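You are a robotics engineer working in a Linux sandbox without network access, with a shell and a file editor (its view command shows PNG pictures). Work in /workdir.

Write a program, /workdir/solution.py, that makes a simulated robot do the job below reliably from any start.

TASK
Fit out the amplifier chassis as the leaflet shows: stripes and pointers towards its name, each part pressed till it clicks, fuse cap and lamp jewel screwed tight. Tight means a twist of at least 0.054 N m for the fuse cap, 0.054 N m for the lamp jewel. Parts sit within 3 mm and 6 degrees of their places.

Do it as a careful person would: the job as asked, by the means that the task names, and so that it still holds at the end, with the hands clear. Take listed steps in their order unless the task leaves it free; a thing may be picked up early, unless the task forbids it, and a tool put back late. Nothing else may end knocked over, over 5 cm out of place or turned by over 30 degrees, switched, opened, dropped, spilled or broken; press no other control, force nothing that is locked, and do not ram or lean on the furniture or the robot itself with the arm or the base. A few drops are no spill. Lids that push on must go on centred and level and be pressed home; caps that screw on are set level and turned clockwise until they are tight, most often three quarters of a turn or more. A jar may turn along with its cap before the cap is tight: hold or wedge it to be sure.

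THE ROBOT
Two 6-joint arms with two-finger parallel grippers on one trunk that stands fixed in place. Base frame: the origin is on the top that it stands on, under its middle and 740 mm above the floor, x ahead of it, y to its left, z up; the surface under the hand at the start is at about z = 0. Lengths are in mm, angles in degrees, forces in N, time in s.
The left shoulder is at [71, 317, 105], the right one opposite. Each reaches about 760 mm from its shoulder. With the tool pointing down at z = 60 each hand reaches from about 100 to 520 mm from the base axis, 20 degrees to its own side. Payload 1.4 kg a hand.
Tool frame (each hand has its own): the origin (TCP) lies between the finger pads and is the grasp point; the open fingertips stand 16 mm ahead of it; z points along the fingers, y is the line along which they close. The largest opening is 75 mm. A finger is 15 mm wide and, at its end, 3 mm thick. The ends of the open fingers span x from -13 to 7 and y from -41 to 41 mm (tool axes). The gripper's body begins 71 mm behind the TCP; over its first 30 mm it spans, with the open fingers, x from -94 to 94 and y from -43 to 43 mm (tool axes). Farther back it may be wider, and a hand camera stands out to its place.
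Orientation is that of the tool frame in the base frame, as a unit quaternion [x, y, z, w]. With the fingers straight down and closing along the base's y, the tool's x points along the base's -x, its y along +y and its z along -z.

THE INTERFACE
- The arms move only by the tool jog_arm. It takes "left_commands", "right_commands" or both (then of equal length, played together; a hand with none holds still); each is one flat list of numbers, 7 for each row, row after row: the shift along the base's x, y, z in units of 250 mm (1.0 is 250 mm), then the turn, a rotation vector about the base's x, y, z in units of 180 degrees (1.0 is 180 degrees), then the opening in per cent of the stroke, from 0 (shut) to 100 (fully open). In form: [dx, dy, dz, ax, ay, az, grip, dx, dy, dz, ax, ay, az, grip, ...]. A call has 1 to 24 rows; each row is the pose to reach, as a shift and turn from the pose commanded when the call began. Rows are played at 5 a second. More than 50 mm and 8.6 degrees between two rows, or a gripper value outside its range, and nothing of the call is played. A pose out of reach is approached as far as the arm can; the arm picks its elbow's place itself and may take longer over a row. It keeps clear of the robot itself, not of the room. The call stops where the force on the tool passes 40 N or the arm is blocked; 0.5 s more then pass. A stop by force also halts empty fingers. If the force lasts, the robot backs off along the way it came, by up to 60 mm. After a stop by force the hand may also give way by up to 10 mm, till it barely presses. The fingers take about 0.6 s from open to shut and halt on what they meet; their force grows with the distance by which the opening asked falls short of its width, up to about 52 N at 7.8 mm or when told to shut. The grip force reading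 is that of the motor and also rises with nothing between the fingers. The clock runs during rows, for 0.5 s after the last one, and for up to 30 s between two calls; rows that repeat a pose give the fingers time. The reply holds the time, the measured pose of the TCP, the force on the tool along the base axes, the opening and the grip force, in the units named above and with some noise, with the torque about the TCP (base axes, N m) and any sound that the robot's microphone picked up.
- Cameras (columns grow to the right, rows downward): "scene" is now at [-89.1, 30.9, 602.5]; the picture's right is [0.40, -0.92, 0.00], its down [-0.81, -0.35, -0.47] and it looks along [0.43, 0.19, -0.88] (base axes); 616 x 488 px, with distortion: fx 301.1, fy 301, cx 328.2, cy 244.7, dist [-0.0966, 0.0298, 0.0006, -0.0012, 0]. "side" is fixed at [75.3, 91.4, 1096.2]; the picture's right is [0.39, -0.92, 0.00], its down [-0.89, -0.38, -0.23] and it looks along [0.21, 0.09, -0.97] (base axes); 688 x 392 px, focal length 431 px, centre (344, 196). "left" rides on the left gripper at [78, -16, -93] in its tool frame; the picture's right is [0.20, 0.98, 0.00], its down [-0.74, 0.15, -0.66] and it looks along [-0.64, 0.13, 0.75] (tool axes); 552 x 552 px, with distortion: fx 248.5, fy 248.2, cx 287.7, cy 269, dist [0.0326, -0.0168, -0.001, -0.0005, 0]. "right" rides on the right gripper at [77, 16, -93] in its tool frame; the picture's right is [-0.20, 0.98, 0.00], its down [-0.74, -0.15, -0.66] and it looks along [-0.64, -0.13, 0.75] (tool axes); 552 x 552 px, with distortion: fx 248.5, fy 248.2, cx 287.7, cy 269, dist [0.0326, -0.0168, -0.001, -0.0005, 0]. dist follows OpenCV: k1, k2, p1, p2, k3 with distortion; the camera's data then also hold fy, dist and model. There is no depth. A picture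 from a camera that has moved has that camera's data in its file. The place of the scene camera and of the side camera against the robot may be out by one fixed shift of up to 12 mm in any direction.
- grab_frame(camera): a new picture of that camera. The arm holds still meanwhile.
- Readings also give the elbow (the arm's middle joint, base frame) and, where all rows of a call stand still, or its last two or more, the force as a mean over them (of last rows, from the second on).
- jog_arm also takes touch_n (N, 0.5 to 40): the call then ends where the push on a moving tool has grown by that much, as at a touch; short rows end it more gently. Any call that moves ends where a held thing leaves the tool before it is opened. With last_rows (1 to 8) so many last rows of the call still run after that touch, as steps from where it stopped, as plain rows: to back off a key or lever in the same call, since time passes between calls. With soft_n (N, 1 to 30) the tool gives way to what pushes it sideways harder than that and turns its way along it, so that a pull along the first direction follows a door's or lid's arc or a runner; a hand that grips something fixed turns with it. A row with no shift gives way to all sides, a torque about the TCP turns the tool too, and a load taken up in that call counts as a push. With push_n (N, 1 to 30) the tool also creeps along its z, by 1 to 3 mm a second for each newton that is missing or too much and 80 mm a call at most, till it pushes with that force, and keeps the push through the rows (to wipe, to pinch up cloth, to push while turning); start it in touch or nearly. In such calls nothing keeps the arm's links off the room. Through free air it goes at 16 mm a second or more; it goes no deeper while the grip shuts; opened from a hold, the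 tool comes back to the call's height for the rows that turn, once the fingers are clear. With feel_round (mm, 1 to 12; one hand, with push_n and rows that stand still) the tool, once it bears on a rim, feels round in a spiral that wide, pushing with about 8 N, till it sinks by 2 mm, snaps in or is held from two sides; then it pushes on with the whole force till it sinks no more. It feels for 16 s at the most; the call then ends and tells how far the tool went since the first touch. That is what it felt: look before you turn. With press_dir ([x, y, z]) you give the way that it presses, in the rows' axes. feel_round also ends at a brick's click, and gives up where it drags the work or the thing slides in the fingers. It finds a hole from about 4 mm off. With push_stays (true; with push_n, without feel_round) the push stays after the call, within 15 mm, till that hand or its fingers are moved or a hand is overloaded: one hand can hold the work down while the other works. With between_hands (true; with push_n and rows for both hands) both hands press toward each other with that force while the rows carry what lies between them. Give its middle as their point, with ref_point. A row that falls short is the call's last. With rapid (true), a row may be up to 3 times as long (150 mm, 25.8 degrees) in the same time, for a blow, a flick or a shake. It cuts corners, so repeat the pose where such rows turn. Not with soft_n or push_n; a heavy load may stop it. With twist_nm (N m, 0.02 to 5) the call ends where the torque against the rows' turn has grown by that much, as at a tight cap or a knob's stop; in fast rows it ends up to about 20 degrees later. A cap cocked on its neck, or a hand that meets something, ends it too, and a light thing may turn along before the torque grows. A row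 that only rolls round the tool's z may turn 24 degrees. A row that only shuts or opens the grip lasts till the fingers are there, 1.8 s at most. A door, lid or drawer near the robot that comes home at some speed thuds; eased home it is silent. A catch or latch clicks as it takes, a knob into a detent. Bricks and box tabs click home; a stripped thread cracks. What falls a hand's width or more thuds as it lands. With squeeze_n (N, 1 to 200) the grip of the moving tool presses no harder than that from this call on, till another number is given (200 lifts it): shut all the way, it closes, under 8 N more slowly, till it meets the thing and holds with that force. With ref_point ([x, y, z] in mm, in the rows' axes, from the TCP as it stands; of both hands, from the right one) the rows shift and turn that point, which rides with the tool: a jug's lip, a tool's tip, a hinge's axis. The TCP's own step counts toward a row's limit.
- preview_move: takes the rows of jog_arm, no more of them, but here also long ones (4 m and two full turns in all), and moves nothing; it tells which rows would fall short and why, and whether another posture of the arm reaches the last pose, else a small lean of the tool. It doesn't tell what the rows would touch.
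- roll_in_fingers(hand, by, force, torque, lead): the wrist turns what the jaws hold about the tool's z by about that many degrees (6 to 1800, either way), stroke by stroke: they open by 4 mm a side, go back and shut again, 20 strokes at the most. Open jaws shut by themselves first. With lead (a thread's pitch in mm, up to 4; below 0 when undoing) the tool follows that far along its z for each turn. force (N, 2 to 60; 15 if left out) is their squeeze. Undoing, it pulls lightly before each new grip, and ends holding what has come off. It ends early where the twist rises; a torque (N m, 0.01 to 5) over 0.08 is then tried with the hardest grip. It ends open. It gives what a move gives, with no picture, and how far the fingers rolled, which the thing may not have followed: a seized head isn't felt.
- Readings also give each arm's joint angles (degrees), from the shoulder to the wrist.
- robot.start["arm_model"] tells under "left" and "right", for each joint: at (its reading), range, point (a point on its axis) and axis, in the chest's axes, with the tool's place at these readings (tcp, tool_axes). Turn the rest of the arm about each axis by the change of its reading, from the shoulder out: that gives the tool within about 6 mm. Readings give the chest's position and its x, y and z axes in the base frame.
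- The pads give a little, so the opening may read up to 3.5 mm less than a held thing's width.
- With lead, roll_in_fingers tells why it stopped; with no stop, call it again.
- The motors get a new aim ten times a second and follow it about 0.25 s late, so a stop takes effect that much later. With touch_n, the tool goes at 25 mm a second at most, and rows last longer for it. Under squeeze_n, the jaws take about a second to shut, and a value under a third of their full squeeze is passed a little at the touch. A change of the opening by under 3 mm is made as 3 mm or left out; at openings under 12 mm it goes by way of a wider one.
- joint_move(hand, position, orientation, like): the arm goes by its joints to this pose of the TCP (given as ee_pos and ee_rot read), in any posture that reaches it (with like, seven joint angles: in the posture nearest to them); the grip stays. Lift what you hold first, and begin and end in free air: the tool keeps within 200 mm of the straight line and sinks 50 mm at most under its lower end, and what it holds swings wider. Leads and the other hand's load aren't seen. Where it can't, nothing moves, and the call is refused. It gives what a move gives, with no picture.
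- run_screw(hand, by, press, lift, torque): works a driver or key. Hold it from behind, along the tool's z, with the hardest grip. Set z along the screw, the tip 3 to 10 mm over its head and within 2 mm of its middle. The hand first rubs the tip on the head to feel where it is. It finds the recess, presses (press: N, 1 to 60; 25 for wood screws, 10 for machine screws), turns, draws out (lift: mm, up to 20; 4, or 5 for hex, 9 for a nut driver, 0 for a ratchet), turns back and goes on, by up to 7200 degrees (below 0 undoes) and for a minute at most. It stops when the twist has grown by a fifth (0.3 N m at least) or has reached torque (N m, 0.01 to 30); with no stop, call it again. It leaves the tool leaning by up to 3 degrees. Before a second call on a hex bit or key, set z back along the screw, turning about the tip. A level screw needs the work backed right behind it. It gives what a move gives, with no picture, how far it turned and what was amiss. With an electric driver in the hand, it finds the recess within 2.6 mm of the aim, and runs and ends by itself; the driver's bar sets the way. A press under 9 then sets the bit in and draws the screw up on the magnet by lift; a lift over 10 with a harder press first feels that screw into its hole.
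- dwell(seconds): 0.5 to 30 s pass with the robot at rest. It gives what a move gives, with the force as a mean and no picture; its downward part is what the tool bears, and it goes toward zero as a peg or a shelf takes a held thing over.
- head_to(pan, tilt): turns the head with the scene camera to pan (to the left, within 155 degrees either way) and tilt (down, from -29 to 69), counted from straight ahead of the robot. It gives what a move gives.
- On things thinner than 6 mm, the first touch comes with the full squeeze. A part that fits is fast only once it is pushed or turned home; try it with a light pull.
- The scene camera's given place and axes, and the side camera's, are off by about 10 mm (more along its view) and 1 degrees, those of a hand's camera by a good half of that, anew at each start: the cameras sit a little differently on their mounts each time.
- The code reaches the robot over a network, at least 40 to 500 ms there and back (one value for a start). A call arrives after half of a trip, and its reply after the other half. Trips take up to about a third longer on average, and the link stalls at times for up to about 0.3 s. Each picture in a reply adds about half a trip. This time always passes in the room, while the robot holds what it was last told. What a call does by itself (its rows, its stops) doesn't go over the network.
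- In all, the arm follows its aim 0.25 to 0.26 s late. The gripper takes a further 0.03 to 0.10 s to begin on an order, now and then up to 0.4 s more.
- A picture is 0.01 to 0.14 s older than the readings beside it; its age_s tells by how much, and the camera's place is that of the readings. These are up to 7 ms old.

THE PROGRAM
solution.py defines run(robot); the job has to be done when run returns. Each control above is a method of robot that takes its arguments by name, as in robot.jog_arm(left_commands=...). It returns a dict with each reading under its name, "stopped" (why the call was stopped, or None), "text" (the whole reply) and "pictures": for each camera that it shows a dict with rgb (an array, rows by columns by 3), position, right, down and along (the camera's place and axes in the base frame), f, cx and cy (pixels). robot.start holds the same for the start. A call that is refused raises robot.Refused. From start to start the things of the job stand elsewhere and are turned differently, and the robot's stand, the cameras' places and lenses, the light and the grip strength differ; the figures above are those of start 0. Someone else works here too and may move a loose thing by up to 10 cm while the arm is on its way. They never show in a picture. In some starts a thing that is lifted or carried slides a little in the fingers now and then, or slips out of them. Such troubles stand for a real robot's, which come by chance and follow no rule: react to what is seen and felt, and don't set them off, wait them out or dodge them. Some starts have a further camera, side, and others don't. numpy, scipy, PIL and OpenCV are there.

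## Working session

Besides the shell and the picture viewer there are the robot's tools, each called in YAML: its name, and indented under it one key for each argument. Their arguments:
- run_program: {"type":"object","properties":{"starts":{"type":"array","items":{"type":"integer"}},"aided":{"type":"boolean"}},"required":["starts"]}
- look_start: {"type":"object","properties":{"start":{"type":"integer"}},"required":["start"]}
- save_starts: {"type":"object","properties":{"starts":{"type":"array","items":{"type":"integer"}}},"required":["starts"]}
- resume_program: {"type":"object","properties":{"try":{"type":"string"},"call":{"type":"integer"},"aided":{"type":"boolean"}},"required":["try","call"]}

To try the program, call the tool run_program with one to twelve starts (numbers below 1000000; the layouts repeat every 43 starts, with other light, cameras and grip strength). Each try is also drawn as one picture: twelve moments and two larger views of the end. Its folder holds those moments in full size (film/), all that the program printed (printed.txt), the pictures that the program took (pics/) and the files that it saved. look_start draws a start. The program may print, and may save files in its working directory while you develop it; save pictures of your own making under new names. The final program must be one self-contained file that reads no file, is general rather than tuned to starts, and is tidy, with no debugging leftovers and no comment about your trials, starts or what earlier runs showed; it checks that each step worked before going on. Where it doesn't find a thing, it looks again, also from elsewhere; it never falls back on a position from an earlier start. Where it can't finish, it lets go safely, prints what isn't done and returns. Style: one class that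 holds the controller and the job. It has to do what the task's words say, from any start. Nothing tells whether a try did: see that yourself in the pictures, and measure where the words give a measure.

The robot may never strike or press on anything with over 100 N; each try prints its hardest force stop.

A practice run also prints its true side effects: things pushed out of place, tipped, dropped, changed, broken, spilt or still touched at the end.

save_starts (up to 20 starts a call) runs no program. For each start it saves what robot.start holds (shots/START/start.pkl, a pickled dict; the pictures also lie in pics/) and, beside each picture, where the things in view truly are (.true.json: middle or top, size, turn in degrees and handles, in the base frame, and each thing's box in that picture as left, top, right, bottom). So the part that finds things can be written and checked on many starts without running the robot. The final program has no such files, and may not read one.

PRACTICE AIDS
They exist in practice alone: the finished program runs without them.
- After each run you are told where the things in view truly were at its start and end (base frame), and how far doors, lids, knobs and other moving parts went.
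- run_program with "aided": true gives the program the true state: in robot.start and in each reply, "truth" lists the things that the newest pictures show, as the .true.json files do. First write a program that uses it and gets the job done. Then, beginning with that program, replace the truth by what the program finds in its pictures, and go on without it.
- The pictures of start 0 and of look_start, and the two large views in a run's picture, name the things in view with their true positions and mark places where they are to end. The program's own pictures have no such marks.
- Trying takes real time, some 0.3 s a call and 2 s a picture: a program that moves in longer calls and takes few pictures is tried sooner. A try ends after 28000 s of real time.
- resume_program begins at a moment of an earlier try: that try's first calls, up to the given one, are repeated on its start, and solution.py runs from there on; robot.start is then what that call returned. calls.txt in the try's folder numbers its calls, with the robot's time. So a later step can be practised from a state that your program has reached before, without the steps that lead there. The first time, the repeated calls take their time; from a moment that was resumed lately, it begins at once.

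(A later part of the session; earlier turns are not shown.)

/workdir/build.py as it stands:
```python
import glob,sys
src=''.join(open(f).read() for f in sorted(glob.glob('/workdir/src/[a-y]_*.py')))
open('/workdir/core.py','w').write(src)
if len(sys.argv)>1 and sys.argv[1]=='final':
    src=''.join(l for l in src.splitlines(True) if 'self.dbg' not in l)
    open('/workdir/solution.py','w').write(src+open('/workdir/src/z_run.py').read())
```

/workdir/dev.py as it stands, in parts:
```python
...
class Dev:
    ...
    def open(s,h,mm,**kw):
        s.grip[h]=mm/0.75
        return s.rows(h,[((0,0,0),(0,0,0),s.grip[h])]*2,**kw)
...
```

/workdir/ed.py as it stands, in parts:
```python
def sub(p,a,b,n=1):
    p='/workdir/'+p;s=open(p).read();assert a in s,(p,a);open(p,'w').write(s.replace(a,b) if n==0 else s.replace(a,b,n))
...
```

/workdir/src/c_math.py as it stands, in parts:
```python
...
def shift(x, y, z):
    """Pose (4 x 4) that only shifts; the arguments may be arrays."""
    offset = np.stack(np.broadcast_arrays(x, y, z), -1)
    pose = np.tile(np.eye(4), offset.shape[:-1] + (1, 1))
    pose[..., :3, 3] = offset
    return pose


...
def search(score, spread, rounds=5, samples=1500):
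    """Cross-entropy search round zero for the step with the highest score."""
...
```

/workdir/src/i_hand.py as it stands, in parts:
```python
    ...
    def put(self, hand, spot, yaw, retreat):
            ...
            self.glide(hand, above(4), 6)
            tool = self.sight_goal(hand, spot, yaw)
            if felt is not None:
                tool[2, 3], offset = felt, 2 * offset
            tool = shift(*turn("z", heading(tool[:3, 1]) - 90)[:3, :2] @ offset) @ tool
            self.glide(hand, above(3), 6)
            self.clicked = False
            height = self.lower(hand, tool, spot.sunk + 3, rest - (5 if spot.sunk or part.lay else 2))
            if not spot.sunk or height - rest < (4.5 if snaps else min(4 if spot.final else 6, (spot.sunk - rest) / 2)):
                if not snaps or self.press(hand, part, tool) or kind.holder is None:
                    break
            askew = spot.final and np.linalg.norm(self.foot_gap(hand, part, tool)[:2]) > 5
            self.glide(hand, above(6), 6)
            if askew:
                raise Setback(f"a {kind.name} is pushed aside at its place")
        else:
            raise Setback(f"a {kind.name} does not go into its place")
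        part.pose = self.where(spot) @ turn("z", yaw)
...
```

View /workdir/v/a.png

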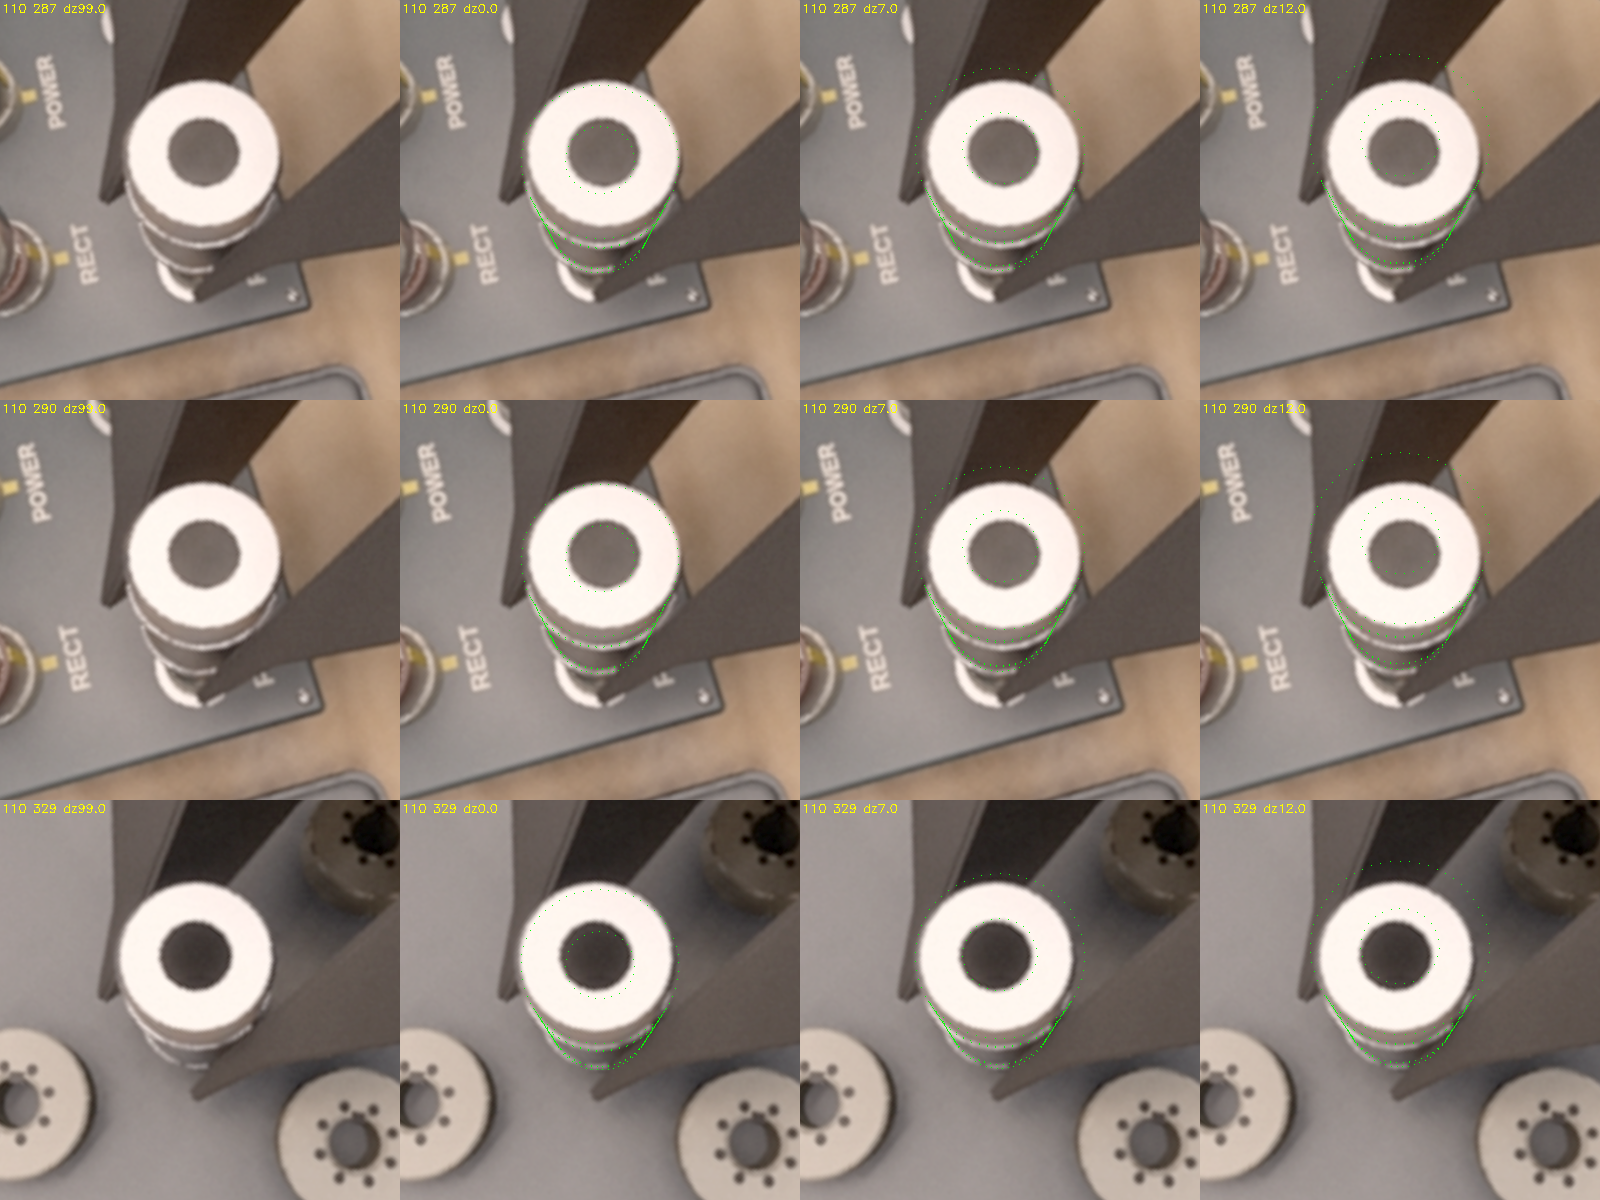

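```bash
cd /workdir && cat > /tmp/e6.py <<'EOF'
import sys; sys.path.insert(0,'/workdir')
from ed import *
sub('src/i_hand.py','''            if not spot.sunk or height - rest < (4.5 if snaps else min(4 if spot.final else 6, (spot.sunk - rest) / 2)):
''','''            depth = spot.sunk - rest
            if not spot.sunk or height - rest < (max(4.5, depth / 3) if snaps else min(4 if spot.final else 6, depth / 2)):
                if snaps and height - rest > 4.5:
                    tool = shift(0, 0, height - rest) @ tool
''')
EOF
python3 /tmp/e6.py; python3 build.py;  W=190 ./lg.sh '051_start106$' | grep -v "settle\|gap" | grep -B12 -A12 "PUT \[0 40 0\]" | head -60
```

```text
 201 521s holder 0.52 left
 203 530s lower [0.5 -0.9 0] F [-0.4 0.8 2.5]
 208 536s m True 0.72 0.54 power at [0.7 390.1 -43.1] yaw -143.8 | err [0.6 -0.9 -0.1] T -158 tilt 0 foot -43 marks 5
 208 536s === seat 3 power cpu 103
 214 550s m True 0.33 0.33 power at [0 390.3 -43] yaw 159.1 tilt 0.2 | err [0.1 -0.8 0] T -158 tilt 0 foot -43 marks 0
 219 561s m True 0.54 0.39 power at [-0.1 390.7 -42.9] yaw -161.6 | err [0 -0.2 0.1] T -158 tilt 0 foot -43 known marks 0
 219 561s plan power [-0.1 390.7 -42.9] left cost 9.2 tilt 10 az -90 h 70 yaw 0 final 0.2s
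 219 561s PICK left power at [-0.1 390.7 -42.9] yaw -161.6 | err [0 -0.2 0.1] T -158 tilt 0 foot -43
 224 574s m True 0.53 0.40 power at [0.7 390.3 -43.1] yaw -161.6 | err [0.8 -0.7 -0.1] T -158 tilt 0 foot -43 known marks 0
 227 580s m True 0.57 0.36 power at [0.5 390.9 -43] yaw -161.6 | err [0.6 -0.1 0] T -158 tilt 0 foot -43 known marks 0
 230 585s m True 0.54 0.38 power at [0.6 390.9 -43.1] yaw -161.6 | err [0.6 -0.1 -0.1] T -158 tilt 0 foot -43 known marks 0
 233 592s opening 28.4
 233 592s PUT [0 40 0] yaw 0
 238 607s held power at [0.2 41.1 37.5] yaw -0.1 tilt 0.2 | err [-0.7 1.1 0.5] T 4 tilt 1 foot 37 sup 0.27 0.21 apart 0.8 marks 12
 243 620s held power at [-0.5 41 18.3] yaw -0.1 | err [-0.4 0.9 0.3] T 4 tilt 1 foot 18 sup 0.32 0.25 apart 33.5 marks 11
 245 627s lower [0 -0.4 9.3] F [0.8 -1 3.6]
 249 635s ! heard: snap
 250 638s press True [0.7 0.7 -0.8]
 252 641s === seat 4 rect cpu 109
 252 641s plan rect [57.6 469.9 -19.9] left cost 35.7 tilt 100 az -180 h 25 yaw 0 via [-27.4 485.1 -34.8] 3.8s
 252 641s PICK left rect at [57.6 469.9 -19.9] yaw 135 tilt 94.3 head -51 | err [-3.9 0.8 1.4] T 91 tilt 97 foot -53
 259 666s m True 0.44 0.41 rect at [59.2 470.7 -21.7] yaw 140.5 tilt 92.5 head -51 | err [-1.7 1.9 1.2] T 91 tilt 97 foot -53 marks 0
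 263 675s m True 0.43 0.43 rect at [60.2 469.7 -20.2] yaw 139.2 tilt 92.8 head -51 | err [-0.8 0.9 2.4] T 91 tilt 97 foot -53 marks 0
 266 680s m True 0.43 0.42 rect at [59.9 470.4 -20.3] yaw 139.7 tilt 92.7 head -51 | err [-1 1.6 2.4] T 91 tilt 97 foot -53 marks 0
 269 686s opening 31.7
```

```bash
cd /workdir && cat > t61.py <<'EOF'
import re,glob,collections,numpy as np
D=collections.defaultdict(list)
for d in sorted(glob.glob('runs/0[345]*_start*')):
    if int(d[5:8])<36: continue
    try: L=open(d+'/log.txt').read().split('\n')
    except: continue
    last=None
    for l in L:
        m=re.search(r'held (.*?) at .* yaw (\S+) tilt .*true yaw (\S+)',l)
        if m: last=m
        if 'press True' in l and last and last[1]!='valve shield':
            D[last[1]].append((float(last[3]),d[5:]));last=None
for k,v in D.items():
    a=np.array([x[0] for x in v]);print(k,len(a),'mean %.1f sd %.1f'%(a.mean(),a.std()),[x for x in v if abs(x[0])>=3])
EOF
python3 t61.py
```

```text
filter capacitor 70 mean 0.2 sd 0.4 []
power valve 70 mean 0.1 sd 1.0 [(3.0, '037_start15'), (3.0, '037_start28'), (-3.0, '038_start18'), (4.0, '051_start106')]
rectifier valve 36 mean 0.0 sd 1.1 [(5.0, '037_start15')]
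preamp valve 109 mean -0.1 sd 1.2 [(3.0, '046_start93'), (-3.0, '047_start100'), (-3.0, '047_start100'), (-3.0, '051_start106'), (-3.0, '051_start110')]
control knob 105 mean 0.3 sd 1.0 [(3.0, '046_start94'), (3.0, '047_start103')]
```

run_program:
  starts: [111,112,113,114,115,116]
  aided: true

```text
start 111: the program ran to its end; ended at 1870 s after 826 calls; force stops 0; side effects: none; picture: runs/052_start111/film.png
truly, at the start (base frame, mm): filter capacitor middle [340.0, 590.0, 44.0], turned -87.0 degrees; filter capacitor middle [340.0, 430.0, 44.0], turned -80.0 degrees; rectifier valve middle [417.0, 590.0, 56.0], turned -83.0 degrees; power valve middle [417.0, 510.0, 51.0], turned -97.0 degrees; power valve middle [417.0, 430.0, 51.0], turned -95.0 degrees; preamp valve middle [263.0, 590.0, 38.0], turned -81.0 degrees; preamp valve middle [263.0, 510.0, 38.0], turned -102.0 degrees; preamp valve middle [263.0, 430.0, 38.0], turned -82.0 degrees; valve shield middle [417.0, -30.0, 37.0], turned -83.0 degrees; valve shield middle [417.0, -110.0, 37.0], turned -91.0 degrees; valve shield middle [417.0, -190.0, 37.0], turned -95.0 degrees; control knob middle [340.0, -30.0, 15.0], turned -95.0 degrees; control knob middle [340.0, -110.0, 15.0], turned -96.0 degrees; control knob middle [340.0, -190.0, 15.0], turned -91.0 degrees; fuse cap middle [263.0, -110.0, 18.0], turned -90.0 degrees; lamp jewel middle [263.0, -190.0, 15.0], turned -90.0 degrees
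truly, at the end (base frame, mm): filter capacitor middle [412.0, 231.0, 87.0], turned -90.0 degrees; filter capacitor middle [412.0, 169.0, 87.0], turned -89.0 degrees; rectifier valve middle [340.0, 308.0, 99.0], turned -90.0 degrees; power valve middle [340.0, 240.0, 94.0], turned -90.0 degrees; power valve middle [340.0, 172.0, 94.0], turned -89.0 degrees; preamp valve middle [270.0, 322.0, 81.0], turned -89.0 degrees; preamp valve middle [270.0, 270.0, 81.0], turned -88.0 degrees; valve shield middle [270.0, 322.0, 80.0], turned -162.0 degrees; valve shield middle [270.0, 270.0, 80.0], turned 9.0 degrees; valve shield middle [270.0, 218.0, 80.0], turned 17.0 degrees; control knob middle [270.0, 168.0, 60.0], turned -90.0 degrees; control knob middle [270.0, 122.0, 60.0], turned -91.0 degrees; control knob middle [270.0, 76.0, 60.0], turned -91.0 degrees; fuse cap middle [336.0, 117.0, 75.0], turned -60.0 degrees; lamp jewel middle [324.0, 72.0, 61.0], turned -50.0 degrees; valve tray middle [340.0, 510.0, 10.0], turned -90.0 degrees
the chassis is fitted out
done 17

start 112: the program ran to its end; ended at 2197 s after 1008 calls; force stops 0; side effects: none; picture: runs/052_start112/film.png
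truly, at the start (base frame, mm): filter capacitor middle [340.0, 540.0, 44.0], turned -87.0 degrees; filter capacitor middle [340.0, 380.0, 44.0], turned -80.0 degrees; rectifier valve middle [394.0, 572.0, 23.0], turned -97.0 degrees; power valve middle [424.0, 506.0, 21.0], turned -101.0 degrees; power valve middle [417.0, 380.0, 51.0], turned -95.0 degrees; preamp valve middle [263.0, 540.0, 38.0], turned -81.0 degrees; preamp valve middle [263.0, 460.0, 38.0], turned -102.0 degrees; preamp valve middle [263.0, 380.0, 38.0], turned -82.0 degrees; valve shield middle [417.0, -80.0, 37.0], turned -83.0 degrees; valve shield middle [417.0, -160.0, 37.0], turned -91.0 degrees; valve shield middle [417.0, -240.0, 37.0], turned -95.0 degrees; control knob middle [340.0, -80.0, 15.0], turned -95.0 degrees; control knob middle [340.0, -160.0, 15.0], turned -96.0 degrees; control knob middle [340.0, -240.0, 15.0], turned -91.0 degrees; fuse cap middle [263.0, -160.0, 18.0], turned -90.0 degrees; lamp jewel middle [263.0, -240.0, 15.0], turned -90.0 degrees
truly, at the end (base frame, mm): filter capacitor middle [412.0, 181.0, 87.0], turned -90.0 degrees; filter capacitor middle [413.0, 119.0, 87.0], turned -90.0 degrees; rectifier valve middle [341.0, 258.0, 99.0], turned -91.0 degrees; power valve middle [341.0, 190.0, 94.0], turned -90.0 degrees; power valve middle [340.0, 122.0, 94.0], turned -90.0 degrees; preamp valve middle [270.0, 168.0, 81.0], turned -91.0 degrees; preamp valve middle [270.0, 272.0, 81.0], turned -91.0 degrees; preamp valve middle [270.0, 220.0, 81.0], turned -90.0 degrees; valve shield middle [270.0, 272.0, 80.0], turned -122.0 degrees; valve shield middle [270.0, 220.0, 80.0], turned -81.0 degrees; valve shield middle [270.0, 168.0, 80.0], turned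 -35.0 degrees; control knob middle [270.0, 118.0, 60.0], turned -89.0 degrees; control knob middle [270.0, 72.0, 60.0], turned -91.0 degrees; control knob middle [270.0, 26.0, 60.0], turned -89.0 degrees; fuse cap middle [336.0, 67.0, 75.0], turned 91.0 degrees; lamp jewel middle [324.0, 22.0, 61.0], turned -140.0 degrees
the chassis is fitted out
done 17

start 113: the program ran to its end; ended at 2092 s after 863 calls; force stops 0; side effects: none; picture: runs/052_start113/film.png
truly, at the start (base frame, mm): filter capacitor middle [340.0, 590.0, 44.0], turned -87.0 degrees; filter capacitor middle [340.0, 430.0, 44.0], turned -80.0 degrees; rectifier valve middle [417.0, 590.0, 56.0], turned -83.0 degrees; power valve middle [425.0, 551.0, 21.0], turned 65.0 degrees; power valve middle [417.0, 430.0, 51.0], turned -95.0 degrees; preamp valve middle [263.0, 590.0, 38.0], turned -81.0 degrees; preamp valve middle [263.0, 510.0, 38.0], turned -102.0 degrees; preamp valve middle [263.0, 430.0, 38.0], turned -82.0 degrees; valve shield middle [417.0, -30.0, 37.0], turned -83.0 degrees; valve shield middle [417.0, -110.0, 37.0], turned -91.0 degrees; valve shield middle [417.0, -190.0, 37.0], turned -95.0 degrees; control knob middle [340.0, -30.0, 15.0], turned -95.0 degrees; control knob middle [340.0, -110.0, 15.0], turned -96.0 degrees; control knob middle [340.0, -190.0, 15.0], turned -91.0 degrees; fuse cap middle [263.0, -110.0, 18.0], turned -90.0 degrees; lamp jewel middle [263.0, -190.0, 15.0], turned -90.0 degrees
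truly, at the end (base frame, mm): filter capacitor middle [412.0, 231.0, 87.0], turned -90.0 degrees; filter capacitor middle [412.0, 169.0, 87.0], turned -90.0 degrees; rectifier valve middle [340.0, 308.0, 99.0], turned -90.0 degrees; power valve middle [340.0, 240.0, 94.0], turned -90.0 degrees; power valve middle [341.0, 172.0, 94.0], turned -89.0 degrees; preamp valve middle [270.0, 218.0, 81.0], turned -91.0 degrees; preamp valve middle [270.0, 322.0, 81.0], turned -90.0 degrees; preamp valve middle [270.0, 270.0, 81.0], turned -90.0 degrees; valve shield middle [270.0, 322.0, 80.0], turned -112.0 degrees; valve shield middle [270.0, 270.0, 80.0], turned -121.0 degrees; valve shield middle [270.0, 218.0, 80.0], turned -36.0 degrees; control knob middle [270.0, 168.0, 60.0], turned -89.0 degrees; control knob middle [270.0, 122.0, 60.0], turned -90.0 degrees; control knob middle [270.0, 76.0, 60.0], turned -90.0 degrees; fuse cap middle [336.0, 117.0, 75.0], turned 91.0 degrees; lamp jewel middle [324.0, 72.0, 61.0], turned -40.0 degrees
a control knob is not where it was
the chassis is fitted out
done 17

start 114: the program ran to its end; ended at 2480 s after 1121 calls; force stops 0; side effects: none; picture: runs/052_start114/film.png
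truly, at the start (base frame, mm): filter capacitor middle [334.0, 537.0, 44.0], turned -87.0 degrees; filter capacitor middle [335.0, 377.0, 44.0], turned -80.0 degrees; rectifier valve middle [345.0, 580.0, 26.0], turned -74.0 degrees; power valve middle [427.0, 492.0, 21.0], turned -105.0 degrees; power valve middle [412.0, 378.0, 51.0], turned -94.0 degrees; preamp valve middle [257.0, 537.0, 38.0], turned -81.0 degrees; preamp valve middle [258.0, 457.0, 38.0], turned -102.0 degrees; preamp valve middle [258.0, 377.0, 38.0], turned -82.0 degrees; valve shield middle [417.0, -80.0, 37.0], turned -83.0 degrees; valve shield middle [417.0, -160.0, 37.0], turned -91.0 degrees; valve shield middle [417.0, -240.0, 37.0], turned -95.0 degrees; control knob middle [340.0, -80.0, 15.0], turned -95.0 degrees; control knob middle [340.0, -160.0, 15.0], turned -96.0 degrees; control knob middle [340.0, -240.0, 15.0], turned -91.0 degrees; fuse cap middle [263.0, -160.0, 18.0], turned -90.0 degrees; lamp jewel middle [263.0, -240.0, 15.0], turned -90.0 degrees
truly, at the end (base frame, mm): filter capacitor middle [412.0, 181.0, 87.0], turned -90.0 degrees; filter capacitor middle [412.0, 119.0, 87.0], turned -90.0 degrees; rectifier valve middle [341.0, 258.0, 99.0], turned -89.0 degrees; power valve middle [341.0, 190.0, 94.0], turned -90.0 degrees; power valve middle [340.0, 122.0, 94.0], turned -89.0 degrees; preamp valve middle [270.0, 168.0, 81.0], turned -90.0 degrees; preamp valve middle [270.0, 272.0, 81.0], turned -89.0 degrees; preamp valve middle [270.0, 220.0, 81.0], turned -91.0 degrees; valve shield middle [270.0, 272.0, 80.0], turned -131.0 degrees; valve shield middle [270.0, 220.0, 80.0], turned -40.0 degrees; valve shield middle [270.0, 168.0, 80.0], turned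 -44.0 degrees; control knob middle [270.0, 118.0, 60.0], turned -89.0 degrees; control knob middle [270.0, 72.0, 60.0], turned -90.0 degrees; control knob middle [270.0, 26.0, 60.0], turned -91.0 degrees; fuse cap middle [336.0, 67.0, 75.0], turned 72.0 degrees; lamp jewel middle [324.0, 22.0, 61.0], turned -115.0 degrees
a rectifier valve stands otherwise than it seemed
the chassis is fitted out
done 17

start 115: the program ran to its end; ended at 2081 s after 907 calls; force stops 0; side effects: none; picture: runs/052_start115/film.png
truly, at the start (base frame, mm): filter capacitor middle [290.0, 540.0, 44.0], turned -87.0 degrees; filter capacitor middle [290.0, 380.0, 44.0], turned -80.0 degrees; rectifier valve middle [357.0, 572.0, 24.0], turned 6.0 degrees; power valve middle [367.0, 460.0, 51.0], turned -97.0 degrees; power valve middle [367.0, 380.0, 51.0], turned -95.0 degrees; preamp valve middle [213.0, 540.0, 38.0], turned -81.0 degrees; preamp valve middle [213.0, 460.0, 38.0], turned -102.0 degrees; preamp valve middle [213.0, 380.0, 38.0], turned -82.0 degrees; valve shield middle [367.0, -80.0, 37.0], turned -83.0 degrees; valve shield middle [367.0, -160.0, 37.0], turned -91.0 degrees; valve shield middle [367.0, -240.0, 37.0], turned -95.0 degrees; control knob middle [290.0, -80.0, 15.0], turned -95.0 degrees; control knob middle [290.0, -160.0, 15.0], turned -96.0 degrees; control knob middle [290.0, -240.0, 15.0], turned -91.0 degrees; fuse cap middle [213.0, -160.0, 18.0], turned -90.0 degrees; lamp jewel middle [213.0, -240.0, 15.0], turned -90.0 degrees
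truly, at the end (base frame, mm): filter capacitor middle [362.0, 181.0, 87.0], turned -90.0 degrees; filter capacitor middle [362.0, 119.0, 87.0], turned -90.0 degrees; rectifier valve middle [289.0, 258.0, 99.0], turned -91.0 degrees; power valve middle [290.0, 190.0, 94.0], turned -90.0 degrees; power valve middle [290.0, 122.0, 94.0], turned -89.0 degrees; preamp valve middle [220.0, 168.0, 81.0], turned -91.0 degrees; preamp valve middle [220.0, 220.0, 81.0], turned -91.0 degrees; preamp valve middle [220.0, 272.0, 81.0], turned -90.0 degrees; valve shield middle [220.0, 272.0, 80.0], turned -11.0 degrees; valve shield middle [220.0, 220.0, 80.0], turned -101.0 degrees; valve shield middle [220.0, 168.0, 80.0], turned -150.0 degrees; control knob middle [220.0, 118.0, 60.0], turned -92.0 degrees; control knob middle [220.0, 72.0, 60.0], turned -90.0 degrees; control knob middle [220.0, 26.0, 60.0], turned -92.0 degrees; fuse cap middle [286.0, 67.0, 75.0], turned 109.0 degrees; lamp jewel middle [274.0, 22.0, 61.0], turned -129.0 degrees
the chassis is fitted out
done 17

start 116: the program ran to its end; ended at 2035 s after 876 calls; force stops 0; side effects: none; picture: runs/052_start116/film.png
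truly, at the start (base frame, mm): filter capacitor middle [340.0, 640.0, 44.0], turned -87.0 degrees; filter capacitor middle [340.0, 480.0, 44.0], turned -80.0 degrees; rectifier valve middle [417.0, 640.0, 56.0], turned -83.0 degrees; power valve middle [417.0, 560.0, 51.0], turned -97.0 degrees; power valve middle [417.0, 480.0, 51.0], turned -95.0 degrees; preamp valve middle [263.0, 640.0, 38.0], turned -81.0 degrees; preamp valve middle [263.0, 560.0, 38.0], turned -102.0 degrees; preamp valve middle [263.0, 480.0, 38.0], turned -82.0 degrees; valve shield middle [417.0, 20.0, 37.0], turned -83.0 degrees; valve shield middle [417.0, -60.0, 37.0], turned -91.0 degrees; valve shield middle [417.0, -140.0, 37.0], turned -95.0 degrees; control knob middle [340.0, 20.0, 15.0], turned -95.0 degrees; control knob middle [340.0, -60.0, 15.0], turned -96.0 degrees; control knob middle [340.0, -140.0, 15.0], turned -91.0 degrees; fuse cap middle [263.0, -60.0, 18.0], turned -90.0 degrees; lamp jewel middle [263.0, -140.0, 15.0], turned -90.0 degrees
truly, at the end (base frame, mm): filter capacitor middle [412.0, 281.0, 87.0], turned -90.0 degrees; filter capacitor middle [412.0, 219.0, 87.0], turned -90.0 degrees; rectifier valve middle [340.0, 358.0, 99.0], turned -90.0 degrees; power valve middle [340.0, 290.0, 94.0], turned -90.0 degrees; power valve middle [340.0, 222.0, 94.0], turned -89.0 degrees; preamp valve middle [270.0, 320.0, 81.0], turned -89.0 degrees; preamp valve middle [270.0, 268.0, 81.0], turned -91.0 degrees; valve shield middle [270.0, 372.0, 80.0], turned -23.0 degrees; valve shield middle [270.0, 320.0, 80.0], turned -100.0 degrees; valve shield middle [270.0, 268.0, 80.0], turned 24.0 degrees; control knob middle [270.0, 218.0, 60.0], turned -90.0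 degrees; control knob middle [270.0, 172.0, 60.0], turned -90.0 degrees; control knob middle [270.0, 126.0, 60.0], turned -89.0 degrees; fuse cap middle [336.0, 167.0, 75.0], turned -70.0 degrees; lamp jewel middle [324.0, 122.0, 61.0], turned -67.0 degrees; valve tray middle [340.0, 560.0, 10.0], turned -90.0 degrees
a lamp jewel is not where it was
the chassis is fitted out
done 17
```

```bash
cd /workdir; grep -h "heard" runs/05[12]*/log.txt | sed 's/.*heard/heard/' | sort | uniq -c; cat src/a_head.py src/d_class.py src/z_run.py; sed -n 44,141p src/e_plan.py
```

```text
    168 heard: snap
"""Fits out the valve amplifier chassis as the leaflet shows."""
import re
from itertools import product
from types import SimpleNamespace

import cv2
import numpy as np
from PIL import Image, ImageDraw, ImageFont
from scipy.linalg import block_diag
from scipy.optimize import least_squares
from scipy.spatial.transform import Rotation

HANDS = {"left": -1, "right": 1}

Setback = RuntimeError

class AmplifierFitter:
    """The controller of both arms and the job that they do."""

    def __init__(self, robot):
        self.robot = robot
        self.reply = robot.start
        self.base, self.limits, self.mount = {}, {}, {}
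        for hand in HANDS:
            model = robot.start["arm_model"][hand]
            self.base[hand] = np.add(robot.start["chest position"], [*model["point"][0][:2], model["point"][1][2]])
            self.limits[hand] = np.delete(model["range"], 2, 0).T
        self.read = {hand: self.read_pose(hand) for hand in HANDS}
        self.aim = dict(self.read)
        self.trim = {hand: np.zeros(6) for hand in HANDS}
        self.opening = dict.fromkeys(HANDS, OPEN)
        self.held = dict.fromkeys(HANDS)
        self.mark_pictures = [mark_picture(name, width, height) for name, _, width, height in MARKS]
        self.kinds = {name: make_kind(name, facts) for name, facts in KINDS.items()}
        self.rng = np.random.default_rng(0)
        self.clicked, self.doubt = False, 0.0
        self.forget()

    def forget(self):
        """Clears all that the cameras have told."""
        self.calibration = {hand: CALIBRATION_MEAN.copy() for hand in HANDS}
        self.greys = {hand: [] for hand in HANDS}
        self.finger_fix, self.fixes, self.landmark, self.places = {}, [], {}, []
        self.parts, self.seats, self.holders, self.unseen = [], [], [], []
        self.surveyed = False

    def place(self, name):
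        """Pose of the chassis or of the tray on a hand's side."""
        return self.places[self.landmark[name]]

    @property
    def chassis(self):
        return self.place("chassis")

    # ------------------------------------------------------------ kinematics

    def links(self, hand, joints):
        """Frames of shoulder, elbow, wrist pitch, wrist yaw and tool for joint angles (... x 6)."""
        side = HANDS[hand]
        q = np.moveaxis(joints, -1, 0)
        shoulder = shift(*self.base[hand]) @ turn("z", side * q[0]) @ shift(20, 0, 0) @ turn("y", q[1])
        elbow = shoulder @ shift(0, 0, 264) @ turn("y", q[2])
        pitch = elbow @ shift(-60, 0, 245) @ turn("y", q[3])
        yaw = pitch @ shift(0, 0, 74) @ turn("x", side * (q[4] - 90))
        return shoulder, elbow, pitch, yaw, yaw @ turn("z", side * q[5]) @ shift(*TCP_OFFSET)

    def solve(self, hand, tool):
        """Joint angles at which an ideal arm has this tool pose; NaN where it is too far away."""
        side = HANDS[hand]
        wrist = tool[..., :3, 3] - tool[..., :3, :3] @ TCP_OFFSET - self.base[hand]
        swing = heading(wrist)
        local = turn("z", -swing) @ tool
        pitch = np.arctan2(local[..., 0, 2], local[..., 2, 2]) % (2 * np.pi)
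        out = np.hypot(wrist[..., 0], wrist[..., 1]) - 20 - 74 * np.sin(pitch)
        up = wrist[..., 2] - 74 * np.cos(pitch)
        forearm = np.hypot(60, 245)
        cosine = (out ** 2 + up ** 2 - 264 ** 2 - forearm ** 2) / (2 * 264 * forearm)
        bend = np.arccos(np.where(np.abs(cosine) < 1, cosine, np.nan))
        shoulder = np.arctan2(out, up) - np.arctan2(forearm * np.sin(bend), 264 + forearm * cosine)
        elbow = bend + np.arctan2(60, 245)
        yaw = np.pi / 2 - side * np.arcsin(np.clip(local[..., 1, 2], -1, 1))
        roll = side * np.arctan2(local[..., 1, 0], local[..., 1, 1])
        return np.degrees(np.stack([side * np.radians(swing), shoulder, elbow, pitch - shoulder - elbow, yaw, roll], -1))

    def levers(self, hand, joints, point):
        """The torque (N m) in each joint for each newton that acts downward on a point of the tool."""
        shoulder, elbow, pitch, yaw, tool = self.links(hand, joints)
        point = (tool[..., :3, :3] * np.asarray(point)[..., None, :]).sum(-1) + tool[..., :3, 3]
        torques = [(np.cross(point - frame[..., :3, 3], [0, 0, -1e-3]) * frame[..., :3, axis]).sum(-1)
                   for frame, axis in ((shoulder, 1), (elbow, 1), (pitch, 1), (yaw, 0), (yaw, 2))]
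        return np.stack([0 * torques[0], *torques], -1) * [1, 1, 1, 1, HANDS[hand], HANDS[hand]]

    def strain(self, hand, joints, pushing):
        """Which share of the allowed lead a push takes that aims at other joint angles than the arm has."""
        gap = inverse(self.links(hand, joints)[-1]) @ self.links(hand, pushing)[-1]
        angle = np.degrees(np.arccos(np.clip((np.trace(gap, axis1=-2, axis2=-1) - 2) / 2, -1, 1)))
        return np.maximum(np.linalg.norm(gap[..., :3, 3], axis=-1) / MOST_LEAD[0], angle / MOST_LEAD[1])

    def joint_errors(self, hand, joints, calibration):
        """By how much the joints truly stand beyond what they read."""
        return calibration[:6] + self.levers(hand, joints, (-44, 0, -86)) * [0, *calibration[12:16], 0]

    def true_tool(self, hand, joints, calibration=None):
        calibration = self.calibration[hand] if calibration is None else calibration
        tool = self.links(hand, joints + self.joint_errors(hand, joints, calibration))[-1]
        return self.base_step(hand, calibration) @ tool

    def base_step(self, hand, calibration):
        lean = turn("x", calibration[19]) @ turn("y", calibration[20])
        pivot = self.base[hand] + [300, 0, 0]
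        return shift(*pivot + calibration[16:19]) @ lean @ shift(*-pivot)

    def joints_for(self, hand, tool):
        """Joint readings at which the tool truly has this pose."""
        ideal = self.solve(hand, inverse(self.base_step(hand, self.calibration[hand])) @ tool)
        joints = ideal - self.calibration[hand][:6]
        for _ in range(2):
            joints = ideal - self.joint_errors(hand, joints, self.calibration[hand])
        return joints

    def joint_range(self, hand):
        """The readings between which the joints may be told to stand and truly can."""
        offsets = self.calibration[hand][:6]
        return self.limits[hand] - [offsets.clip(None, 0), offsets.clip(0)]

    def joint_room(self, hand, joints):
        """Degrees to the nearest end of a joint; a nearly straight elbow counts as one."""
        low, high = self.joint_range(hand)
        room = np.minimum(np.minimum(joints - low, high - joints).min(-1), (joints[..., 2] - 30) / 2)
        return np.nan_to_num(room, nan=-99.0)

    def joints(self, hand):
        return self.solve(hand, self.read[hand])

    def tool(self, hand):
        return self.true_tool(hand, self.joints(hand))

    def camera_mount(self, hand, calibration=None):
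        calibration = self.calibration[hand] if calibration is None else calibration
        return inverse(to_pose(calibration[6:12])) @ self.mount[hand]

    # ------------------------------------------------------------ moving

    def read_pose(self, hand):
        pose = self.links(hand, np.delete(self.reply[hand + "_joint angles"], 2))[-1]
        pose[:3, 3] = self.reply[hand + "_ee_pos"]
        return pose

    def take_reply(self, reply):
        self.reply = reply
        self.read = {hand: self.read_pose(hand) for hand in HANDS}
        for sound in re.findall("snap|click|pop", "".join(re.findall("heard:.*", reply["text"]))):
            if sound == "pop" and not (self.clicked and any(self.held.values())):
                self.unseat()
            self.clicked = sound != "pop"
        return reply

    def play(self, hand, joints, **options):
        """Plays rows of joint readings."""
        poses = self.links(hand, np.array(joints) + self.trim[hand])[-1]
        if not np.isfinite(poses).all():
            raise Setback(f"the {hand} arm does not reach that far")
        for first in range(0, len(poses), 24):
            rows, aim = poses[first:first + 24], self.aim[hand]
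            turns = Rotation.from_matrix(rows[:, :3, :3] @ aim[:3, :3].T).as_rotvec() / np.pi
            grip = np.full((len(rows), 1), 100 * self.opening[hand] / OPEN)
            commands = np.hstack([(rows[:, :3, 3] - aim[:3, 3]) / 250, turns, grip]).ravel().tolist()
            try:
                reply = self.take_reply(self.robot.jog_arm(**{hand + "_commands": commands}, **options))
            except self.robot.Refused as refusal:
                raise Setback(f"a move of the {hand} arm was refused: {refusal}") from None
            self.aim[hand] = rows[-1]
            short = re.search(r"out of reach.*?row (\d+)(.*short by ([\d.]+) mm)?", reply["text"])
            if reply["stopped"]:
                self.aim[hand] = self.read[hand]
                raise Setback(f"the {hand} arm was stopped: {reply['stopped']}")
            if short:
                before, wanted = [aim, *rows][int(short[1]) - 1:int(short[1]) + 1]
                step = to_step(inverse(before) @ wanted)
                reached = 1 - float(short[3] or 0) / (np.linalg.norm(step[:3]) + 1e-6)
                self.aim[hand] = before @ to_pose(step * max(reached, 0))
                raise Setback(f"the {hand} arm fell short: {short[0]}")

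    def aimed_joints(self, hand):
        """The joint angles that the arm is told to hold."""
        return self.solve(hand, self.aim[hand]) - self.trim[hand]

    def spaced(self, hand, path, stride):
        """Rows along a path of joint angles that are at most a stride (mm) and 7 degrees apart and ease in and out."""
        fine = np.concatenate([np.linspace(a, b, 40, endpoint=False) for a, b in zip(path, path[1:])] + [path[-1:]])
        poses = self.links(hand, fine)[-1]
        steps = to_step(inverse(poses[:-1]) @ poses[1:])
        cost = np.maximum(np.linalg.norm(steps[:, :3], axis=1) / stride, np.linalg.norm(steps[:, 3:], axis=1) / 7)
        cost = np.concatenate([[0], np.cumsum(cost + 1e-9)])
        ease = np.minimum(1, np.minimum(np.arange(1, 200), 3) / 3)
        count = int(np.ceil(cost[-1])) + 2
        pace = np.minimum(ease[:count], ease[:count][::-1]) if count < 200 else np.ones(count)
        marks = np.cumsum(pace) / pace.sum() * cost[-1]
        return np.stack([np.interp(marks, cost, column) for column in fine.T], 1)

    def straight(self, hand, start, goal):
        """Joint readings along the straight line between two true tool poses."""
        step = to_step(inverse(start) @ goal)
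        return self.joints_for(hand, start @ to_pose(np.linspace(0, 1, 7)[:, None] * step))

    def follow(self, hand, path, stride=30):
        rows = self.spaced(hand, np.vstack([self.aimed_joints(hand), path]), stride)
        self.play(hand, [*rows, rows[-1]])

    def glide(self, hand, goal, stride=15):
        """Moves the tool straight to a true pose."""
        start = self.true_tool(hand, self.aimed_joints(hand))
        path = self.straight(hand, start, goal)[1:]
        if not np.isfinite(path).all():
            raise Setback(f"the {hand} arm does not reach that far")
        self.follow(hand, path, stride)

    def settle(self, hand, tolerance=0.9):
        """Shakes off the joints' friction and makes up for a load, so that the free tool stands where it should."""
        joints, trim, gaps = self.aimed_joints(hand), self.trim[hand], []
        for _ in range(3):
            self.play(hand, joints + SHAKE)
            gaps.append((self.read[hand] - self.links(hand, joints)[-1])[:3, 3] * [1, 1, 0.5])
            if np.linalg.norm(gaps[-1]) < tolerance:
                return
            self.trim[hand] = self.trim[hand] + (joints - self.joints(hand)) * (1 if np.linalg.norm(gaps[-1]) > 3 else 0.6)
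        stuck = np.linalg.norm(np.mean(gaps[1:], 0))
        if stuck > 1.3:
            self.trim[hand] = trim
            self.follow(hand, [joints])
        if stuck > 2.8:
            raise Setback(f"the {hand} hand is caught on something")

    def set_opening(self, hand, opening, **options):
        self.opening[hand] = float(np.clip(opening, 0, OPEN))
        self.play(hand, [self.aimed_joints(hand)] * 3, **options)
        return self.reply[hand + "_opening"]


def run(robot):
    AmplifierFitter(robot).work()
        start, points = self.aimed_joints(hand), self.hand_points(hand)
        ends = clearance(layers, self.true_tool(hand, np.array([start, goal])), points)
        low, high = self.joint_range(hand)
        best = (np.inf, None, -99)
        for count, wildness in ((1, 0.0), (60, 0.5), (120, 1.0), (240, 1.6), (300, 1.0), (300, 2.2)):
            lift = np.array([0, -14, -4, -4, 0, 0]) * self.rng.uniform(0, 2, (count, 2, 1))
            noise = self.rng.normal(size=(count, 2, 6)) * [4, 4, 9, 9, 4, 8]
            shares = np.sort(self.rng.uniform(-0.3, 1.3, (count, 2, 1)).clip(0, 1), 1)
            vias = np.clip(start + shares * (goal - start) + wildness * (lift + noise), low + 3, high - 3)
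            vias[..., 2] = np.maximum(vias[..., 2], 36)
            paths = np.concatenate([np.tile(start, (count, 1, 1)), vias, np.tile(goal, (count, 1, 1))], 1)
            steps = np.diff(paths, axis=1)
            share = (np.arange(12)[:, None] + 0.5) / 12
            room = clearance(layers, self.true_tool(hand, paths[:, :3, None] + steps[:, :, None] * share), points)
            lengths = np.linalg.norm(steps * [6, 6, 5, 4, 3, 1.5], axis=-1)
            risk = np.where(room < 0, 200 - 10 * room, (1 - room / MARGINS[-1]) ** 2 * 30)
            costs = ((lengths + 5) * (1 + risk.mean(-1))).sum(1)
            k = costs.argmin()
            if costs[k] < best[0]:
                best = (costs[k], paths[k, 1:], room[k].min())
            if best[2] >= (MARGINS[-1] if count == 1 else min(20, *ends)):
                break
        return best[1] if best[2] >= min(4, *ends) else None

    def travel(self, hand, goal, layers=None):
        """Takes the arm through free air to these joint angles, the other arm out of its way."""
        other = self.other(hand)
        if not np.isfinite(goal).all():
            raise Setback(f"the {hand} arm does not reach that far")
        if not np.array_equal(goal, PARKED) and not self.is_parked(other):
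            self.travel(other, PARKED)
        if self.held[hand] is None:
            self.trim[hand] = np.zeros(6)
        path = self.route(hand, goal, self.obstacles(hand) if layers is None else layers)
        if path is None:
            raise Setback(f"no free way for the {hand} arm")
        self.follow(hand, path, 35)

    def is_parked(self, hand):
        return np.abs(self.joints(hand) - PARKED).max() < 5

    def other(self, hand):
        return next(other for other in HANDS if other != hand)

    def rise(self, hand, height):
        """Lifts the hand straight up, as far as the arm reaches."""
        start = self.true_tool(hand, self.aimed_joints(hand))
        goals = shift(0, 0, np.linspace(0, height, 13)) @ start
        within = np.cumprod(self.joint_room(hand, self.joints_for(hand, goals[1:])) > 0.5).sum()
        if within:
            self.glide(hand, goals[within])

    def back_out(self, hand):
        """Draws the hand straight out of a tight place: up, or if it is empty also back along its fingers."""
        start = self.true_tool(hand, self.aimed_joints(hand))
        ways = unit([0, 0, 1] - np.outer([0] if self.held[hand] else [0, 1, 9], start[:3, 2]))
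        goals = shift(*np.multiply.outer(ways.T, np.arange(0, 90, 6))) @ start
        room = clearance(self.obstacles(hand), goals, self.hand_points(hand)).clip(None, 10)
        within = np.cumprod(self.joint_room(hand, self.joints_for(hand, goals)) > 0.5, 1)
        room = np.where(within, room, room[:, :1] - 1)
        way = room.sum(1).argmax()
        if room[way].argmax():
            self.glide(hand, goals[way, room[way].argmax()], 8)

    def look_at(self, hand, point, distance, earlier=(), without=(), side=None):
        """Takes a view of a point from about this distance: from a given side, or from elsewhere than the earlier views."""
        count = 5000
        uniform = lambda low, high: self.rng.uniform(low, high, count)
        swing = heading(np.asarray(point) - self.base[hand])
        tools = (turn("z", swing + uniform(-25, 25)) @ turn("y", 180 - uniform(-10, 50)) @ turn("x", uniform(-25, 25))
                 @ turn("z", uniform(-110, 110)))
        ranges = distance * uniform(0.85, 1.0) ** self.rng.choice([1, -1, -4], count)
        aside = uniform(-1, 1)
        sights = (turn("y", -uniform(8, 30)) @ turn("x", 15 * aside))[:, :3, 2] * ranges[:, None]
        mount = self.camera_mount(hand)[:3, 3]
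        tools[:, :3, 3] = point - np.einsum("nij,nj->ni", tools[:, :3, :3], mount + sights)
        joints = self.joints_for(hand, tools)
        usable = self.joint_room(hand, joints) > 3
        tools, joints, ranges, aside = tools[usable], joints[usable], ranges[usable], aside[usable]
        layers = self.obstacles(hand)
        room = clearance(layers, tools, self.hand_points(hand))
        rays = unit(carry(tools, [mount])[:, 0] - point)
        line = point + rays[:, None] * np.linspace(25, distance * 0.8, 20)[:, None]
        blocking = self.obstacles(hand, without)[2] if without else layers[2]
        apart = lambda way: np.degrees(np.arccos((rays @ unit(way)).clip(-1, 1)))
        cost = (((apart([0, 0, 1]) - 28 if side is None else apart(side)) / 12) ** 2 + (np.log(ranges / distance) / 0.2) ** 2
                + 0.5 * aside ** 2 + (MARGINS[-1] - room) / 5 + (line[..., 2] < blocking[map_cells(line)]).sum(1)
                + np.linalg.norm((joints - self.joints(hand)) * [1, 1, 1, 1, 1, 0.5], axis=1) / 60)
        for view in earlier:
            cost += (12 if side is None else 3) * np.exp(-(apart(view.pose[:3, 3] - point) / 28) ** 2)
        cost[room < 14] = np.inf
        if not np.isfinite(cost).any():
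            raise Setback(f"the {hand} camera finds no place to look from")
        self.travel(hand, joints[cost.argmin()], layers)
        self.take_reply(self.robot.dwell(seconds=0.5))
        return self.steady_view(hand)
```

```bash
cd /workdir && for d in runs/03[6-9]* runs/04[0-7]* runs/05[12]*; do [ -f $d/log.txt ] && grep -B2 "SETBACK.*not where" $d/log.txt | grep "measure False" | sed "s#^#${d#runs/} #; s/ wob.*//; s/yaw [^|]*|/|/" | cut -c1-150; done
```

```text
037_start20  804  1802s   measure False 0.01 0.02 control knob at [-0.4 -230.7 -44.3] | err [-48.6 31.0 0.7] true yaw -2 tilt 0 foot -45 known marks 0
037_start28  378   857s   measure False 0.03 0.00 rectifier valve at [52.6 447.7 -19.8] | err [1.5 1.8 1.7] true yaw 11 tilt 95 foot -54  marks 0
037_start28 1057  2334s   measure False 0.01 0.02 control knob at [-0.6 -230.6 -44.2] | err [41.3 37.5 0.8] true yaw -5 tilt 0 foot -45 known marks 0
037_start34  856  1979s   measure False 0.01 0.03 control knob at [-0.1 -311.0 -43.9] | err [-12.6 47.9 1.1] true yaw -6 tilt 0 foot -45 known marks 0
038_start10  587  1371s   measure False 0.17 0.21 glass fuse at [-77.1 -230.3 -44.7] | err [-0.1 -0.3 0.3] true yaw 0 tilt 0 foot -45  marks 5
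038_start18  761  1810s   measure False 0.01 0.01 control knob at [0.2 -310.8 -44.3] | err [-49.0 54.0 0.7] true yaw 1 tilt 0 foot -45 known marks 0
038_start42  976  2582s   measure False 0.00 0.02 control knob at [-1.4 -231.0 -44.2] | err [-1.9 79.0 0.8] true yaw -6 tilt 0 foot -45 known marks 0
040_start89  519  1133s   measure False 0.25 0.16 fuse cap at [-1.2 -82.7 -0.1] | err [-1.2 -2.7 -14.6] true yaw 175 tilt 25 foot 9  marks 3
040_start89  784  1713s   measure False 0.03 0.23 fuse cap at [35.4 -209.2 -36.4] | err [3.7 -3.0 -4.6] true yaw -93 tilt 0 foot -45  marks 0
040_start91  879  2047s   measure False 0.01 0.02 control knob at [0.3 -390.7 -44.0] | err [74.6 -57.2 1.0] true yaw -3 tilt 0 foot -45 known marks 0
046_start96  718  1769s   measure False 0.01 0.02 fuse cap at [-78.5 -310.0 -44.6] | err [-42.1 49.8 -0.1] true yaw -2 tilt 0 foot -45  marks 0
047_start104  842  2239s   measure False -0.01 0.05 control knob at [-0.7 -310.1 -45.0] | err [-1.0 79.9 0.0] true yaw -1 tilt 0 foot -45 known marks 
051_start107  826  1819s   measure False 0.01 0.04 control knob at [0.3 -310.0 -44.4] | err [72.1 16.0 0.6] true yaw 0 tilt 0 foot -45 known marks 0
051_start109   92   217s   measure False 0.04 0.00 filter capacitor at [-23.3 438.7 -23.6] | err [-1.0 0.8 2.2] true yaw 8 tilt 92 foot -46  marks 0
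051_start109  699  1604s   measure False 0.00 0.03 lamp jewel at [-77.2 -390.9 -45.0] | err [1.5 -95.9 0.0] true yaw 1 tilt 0 foot -45  marks 0
051_start110  868  2112s   measure False 0.01 0.06 control knob at [-0.6 -390.9 -43.9] | err [-43.5 -34.1 1.1] true yaw -1 tilt 0 foot -45 known marks
052_start113  748  1798s   measure False 0.01 0.01 control knob at [-0.0 -231.1 -44.4] | err [-64.0 15.0 0.6] true yaw 2 tilt 0 foot -45 known marks 0
052_start116  595  1382s   measure False 0.01 0.06 lamp jewel at [-77.8 -389.4 -45.0] | err [-81.9 -38.1 -0.0] true yaw 3 tilt 0 foot -45  marks 0
```

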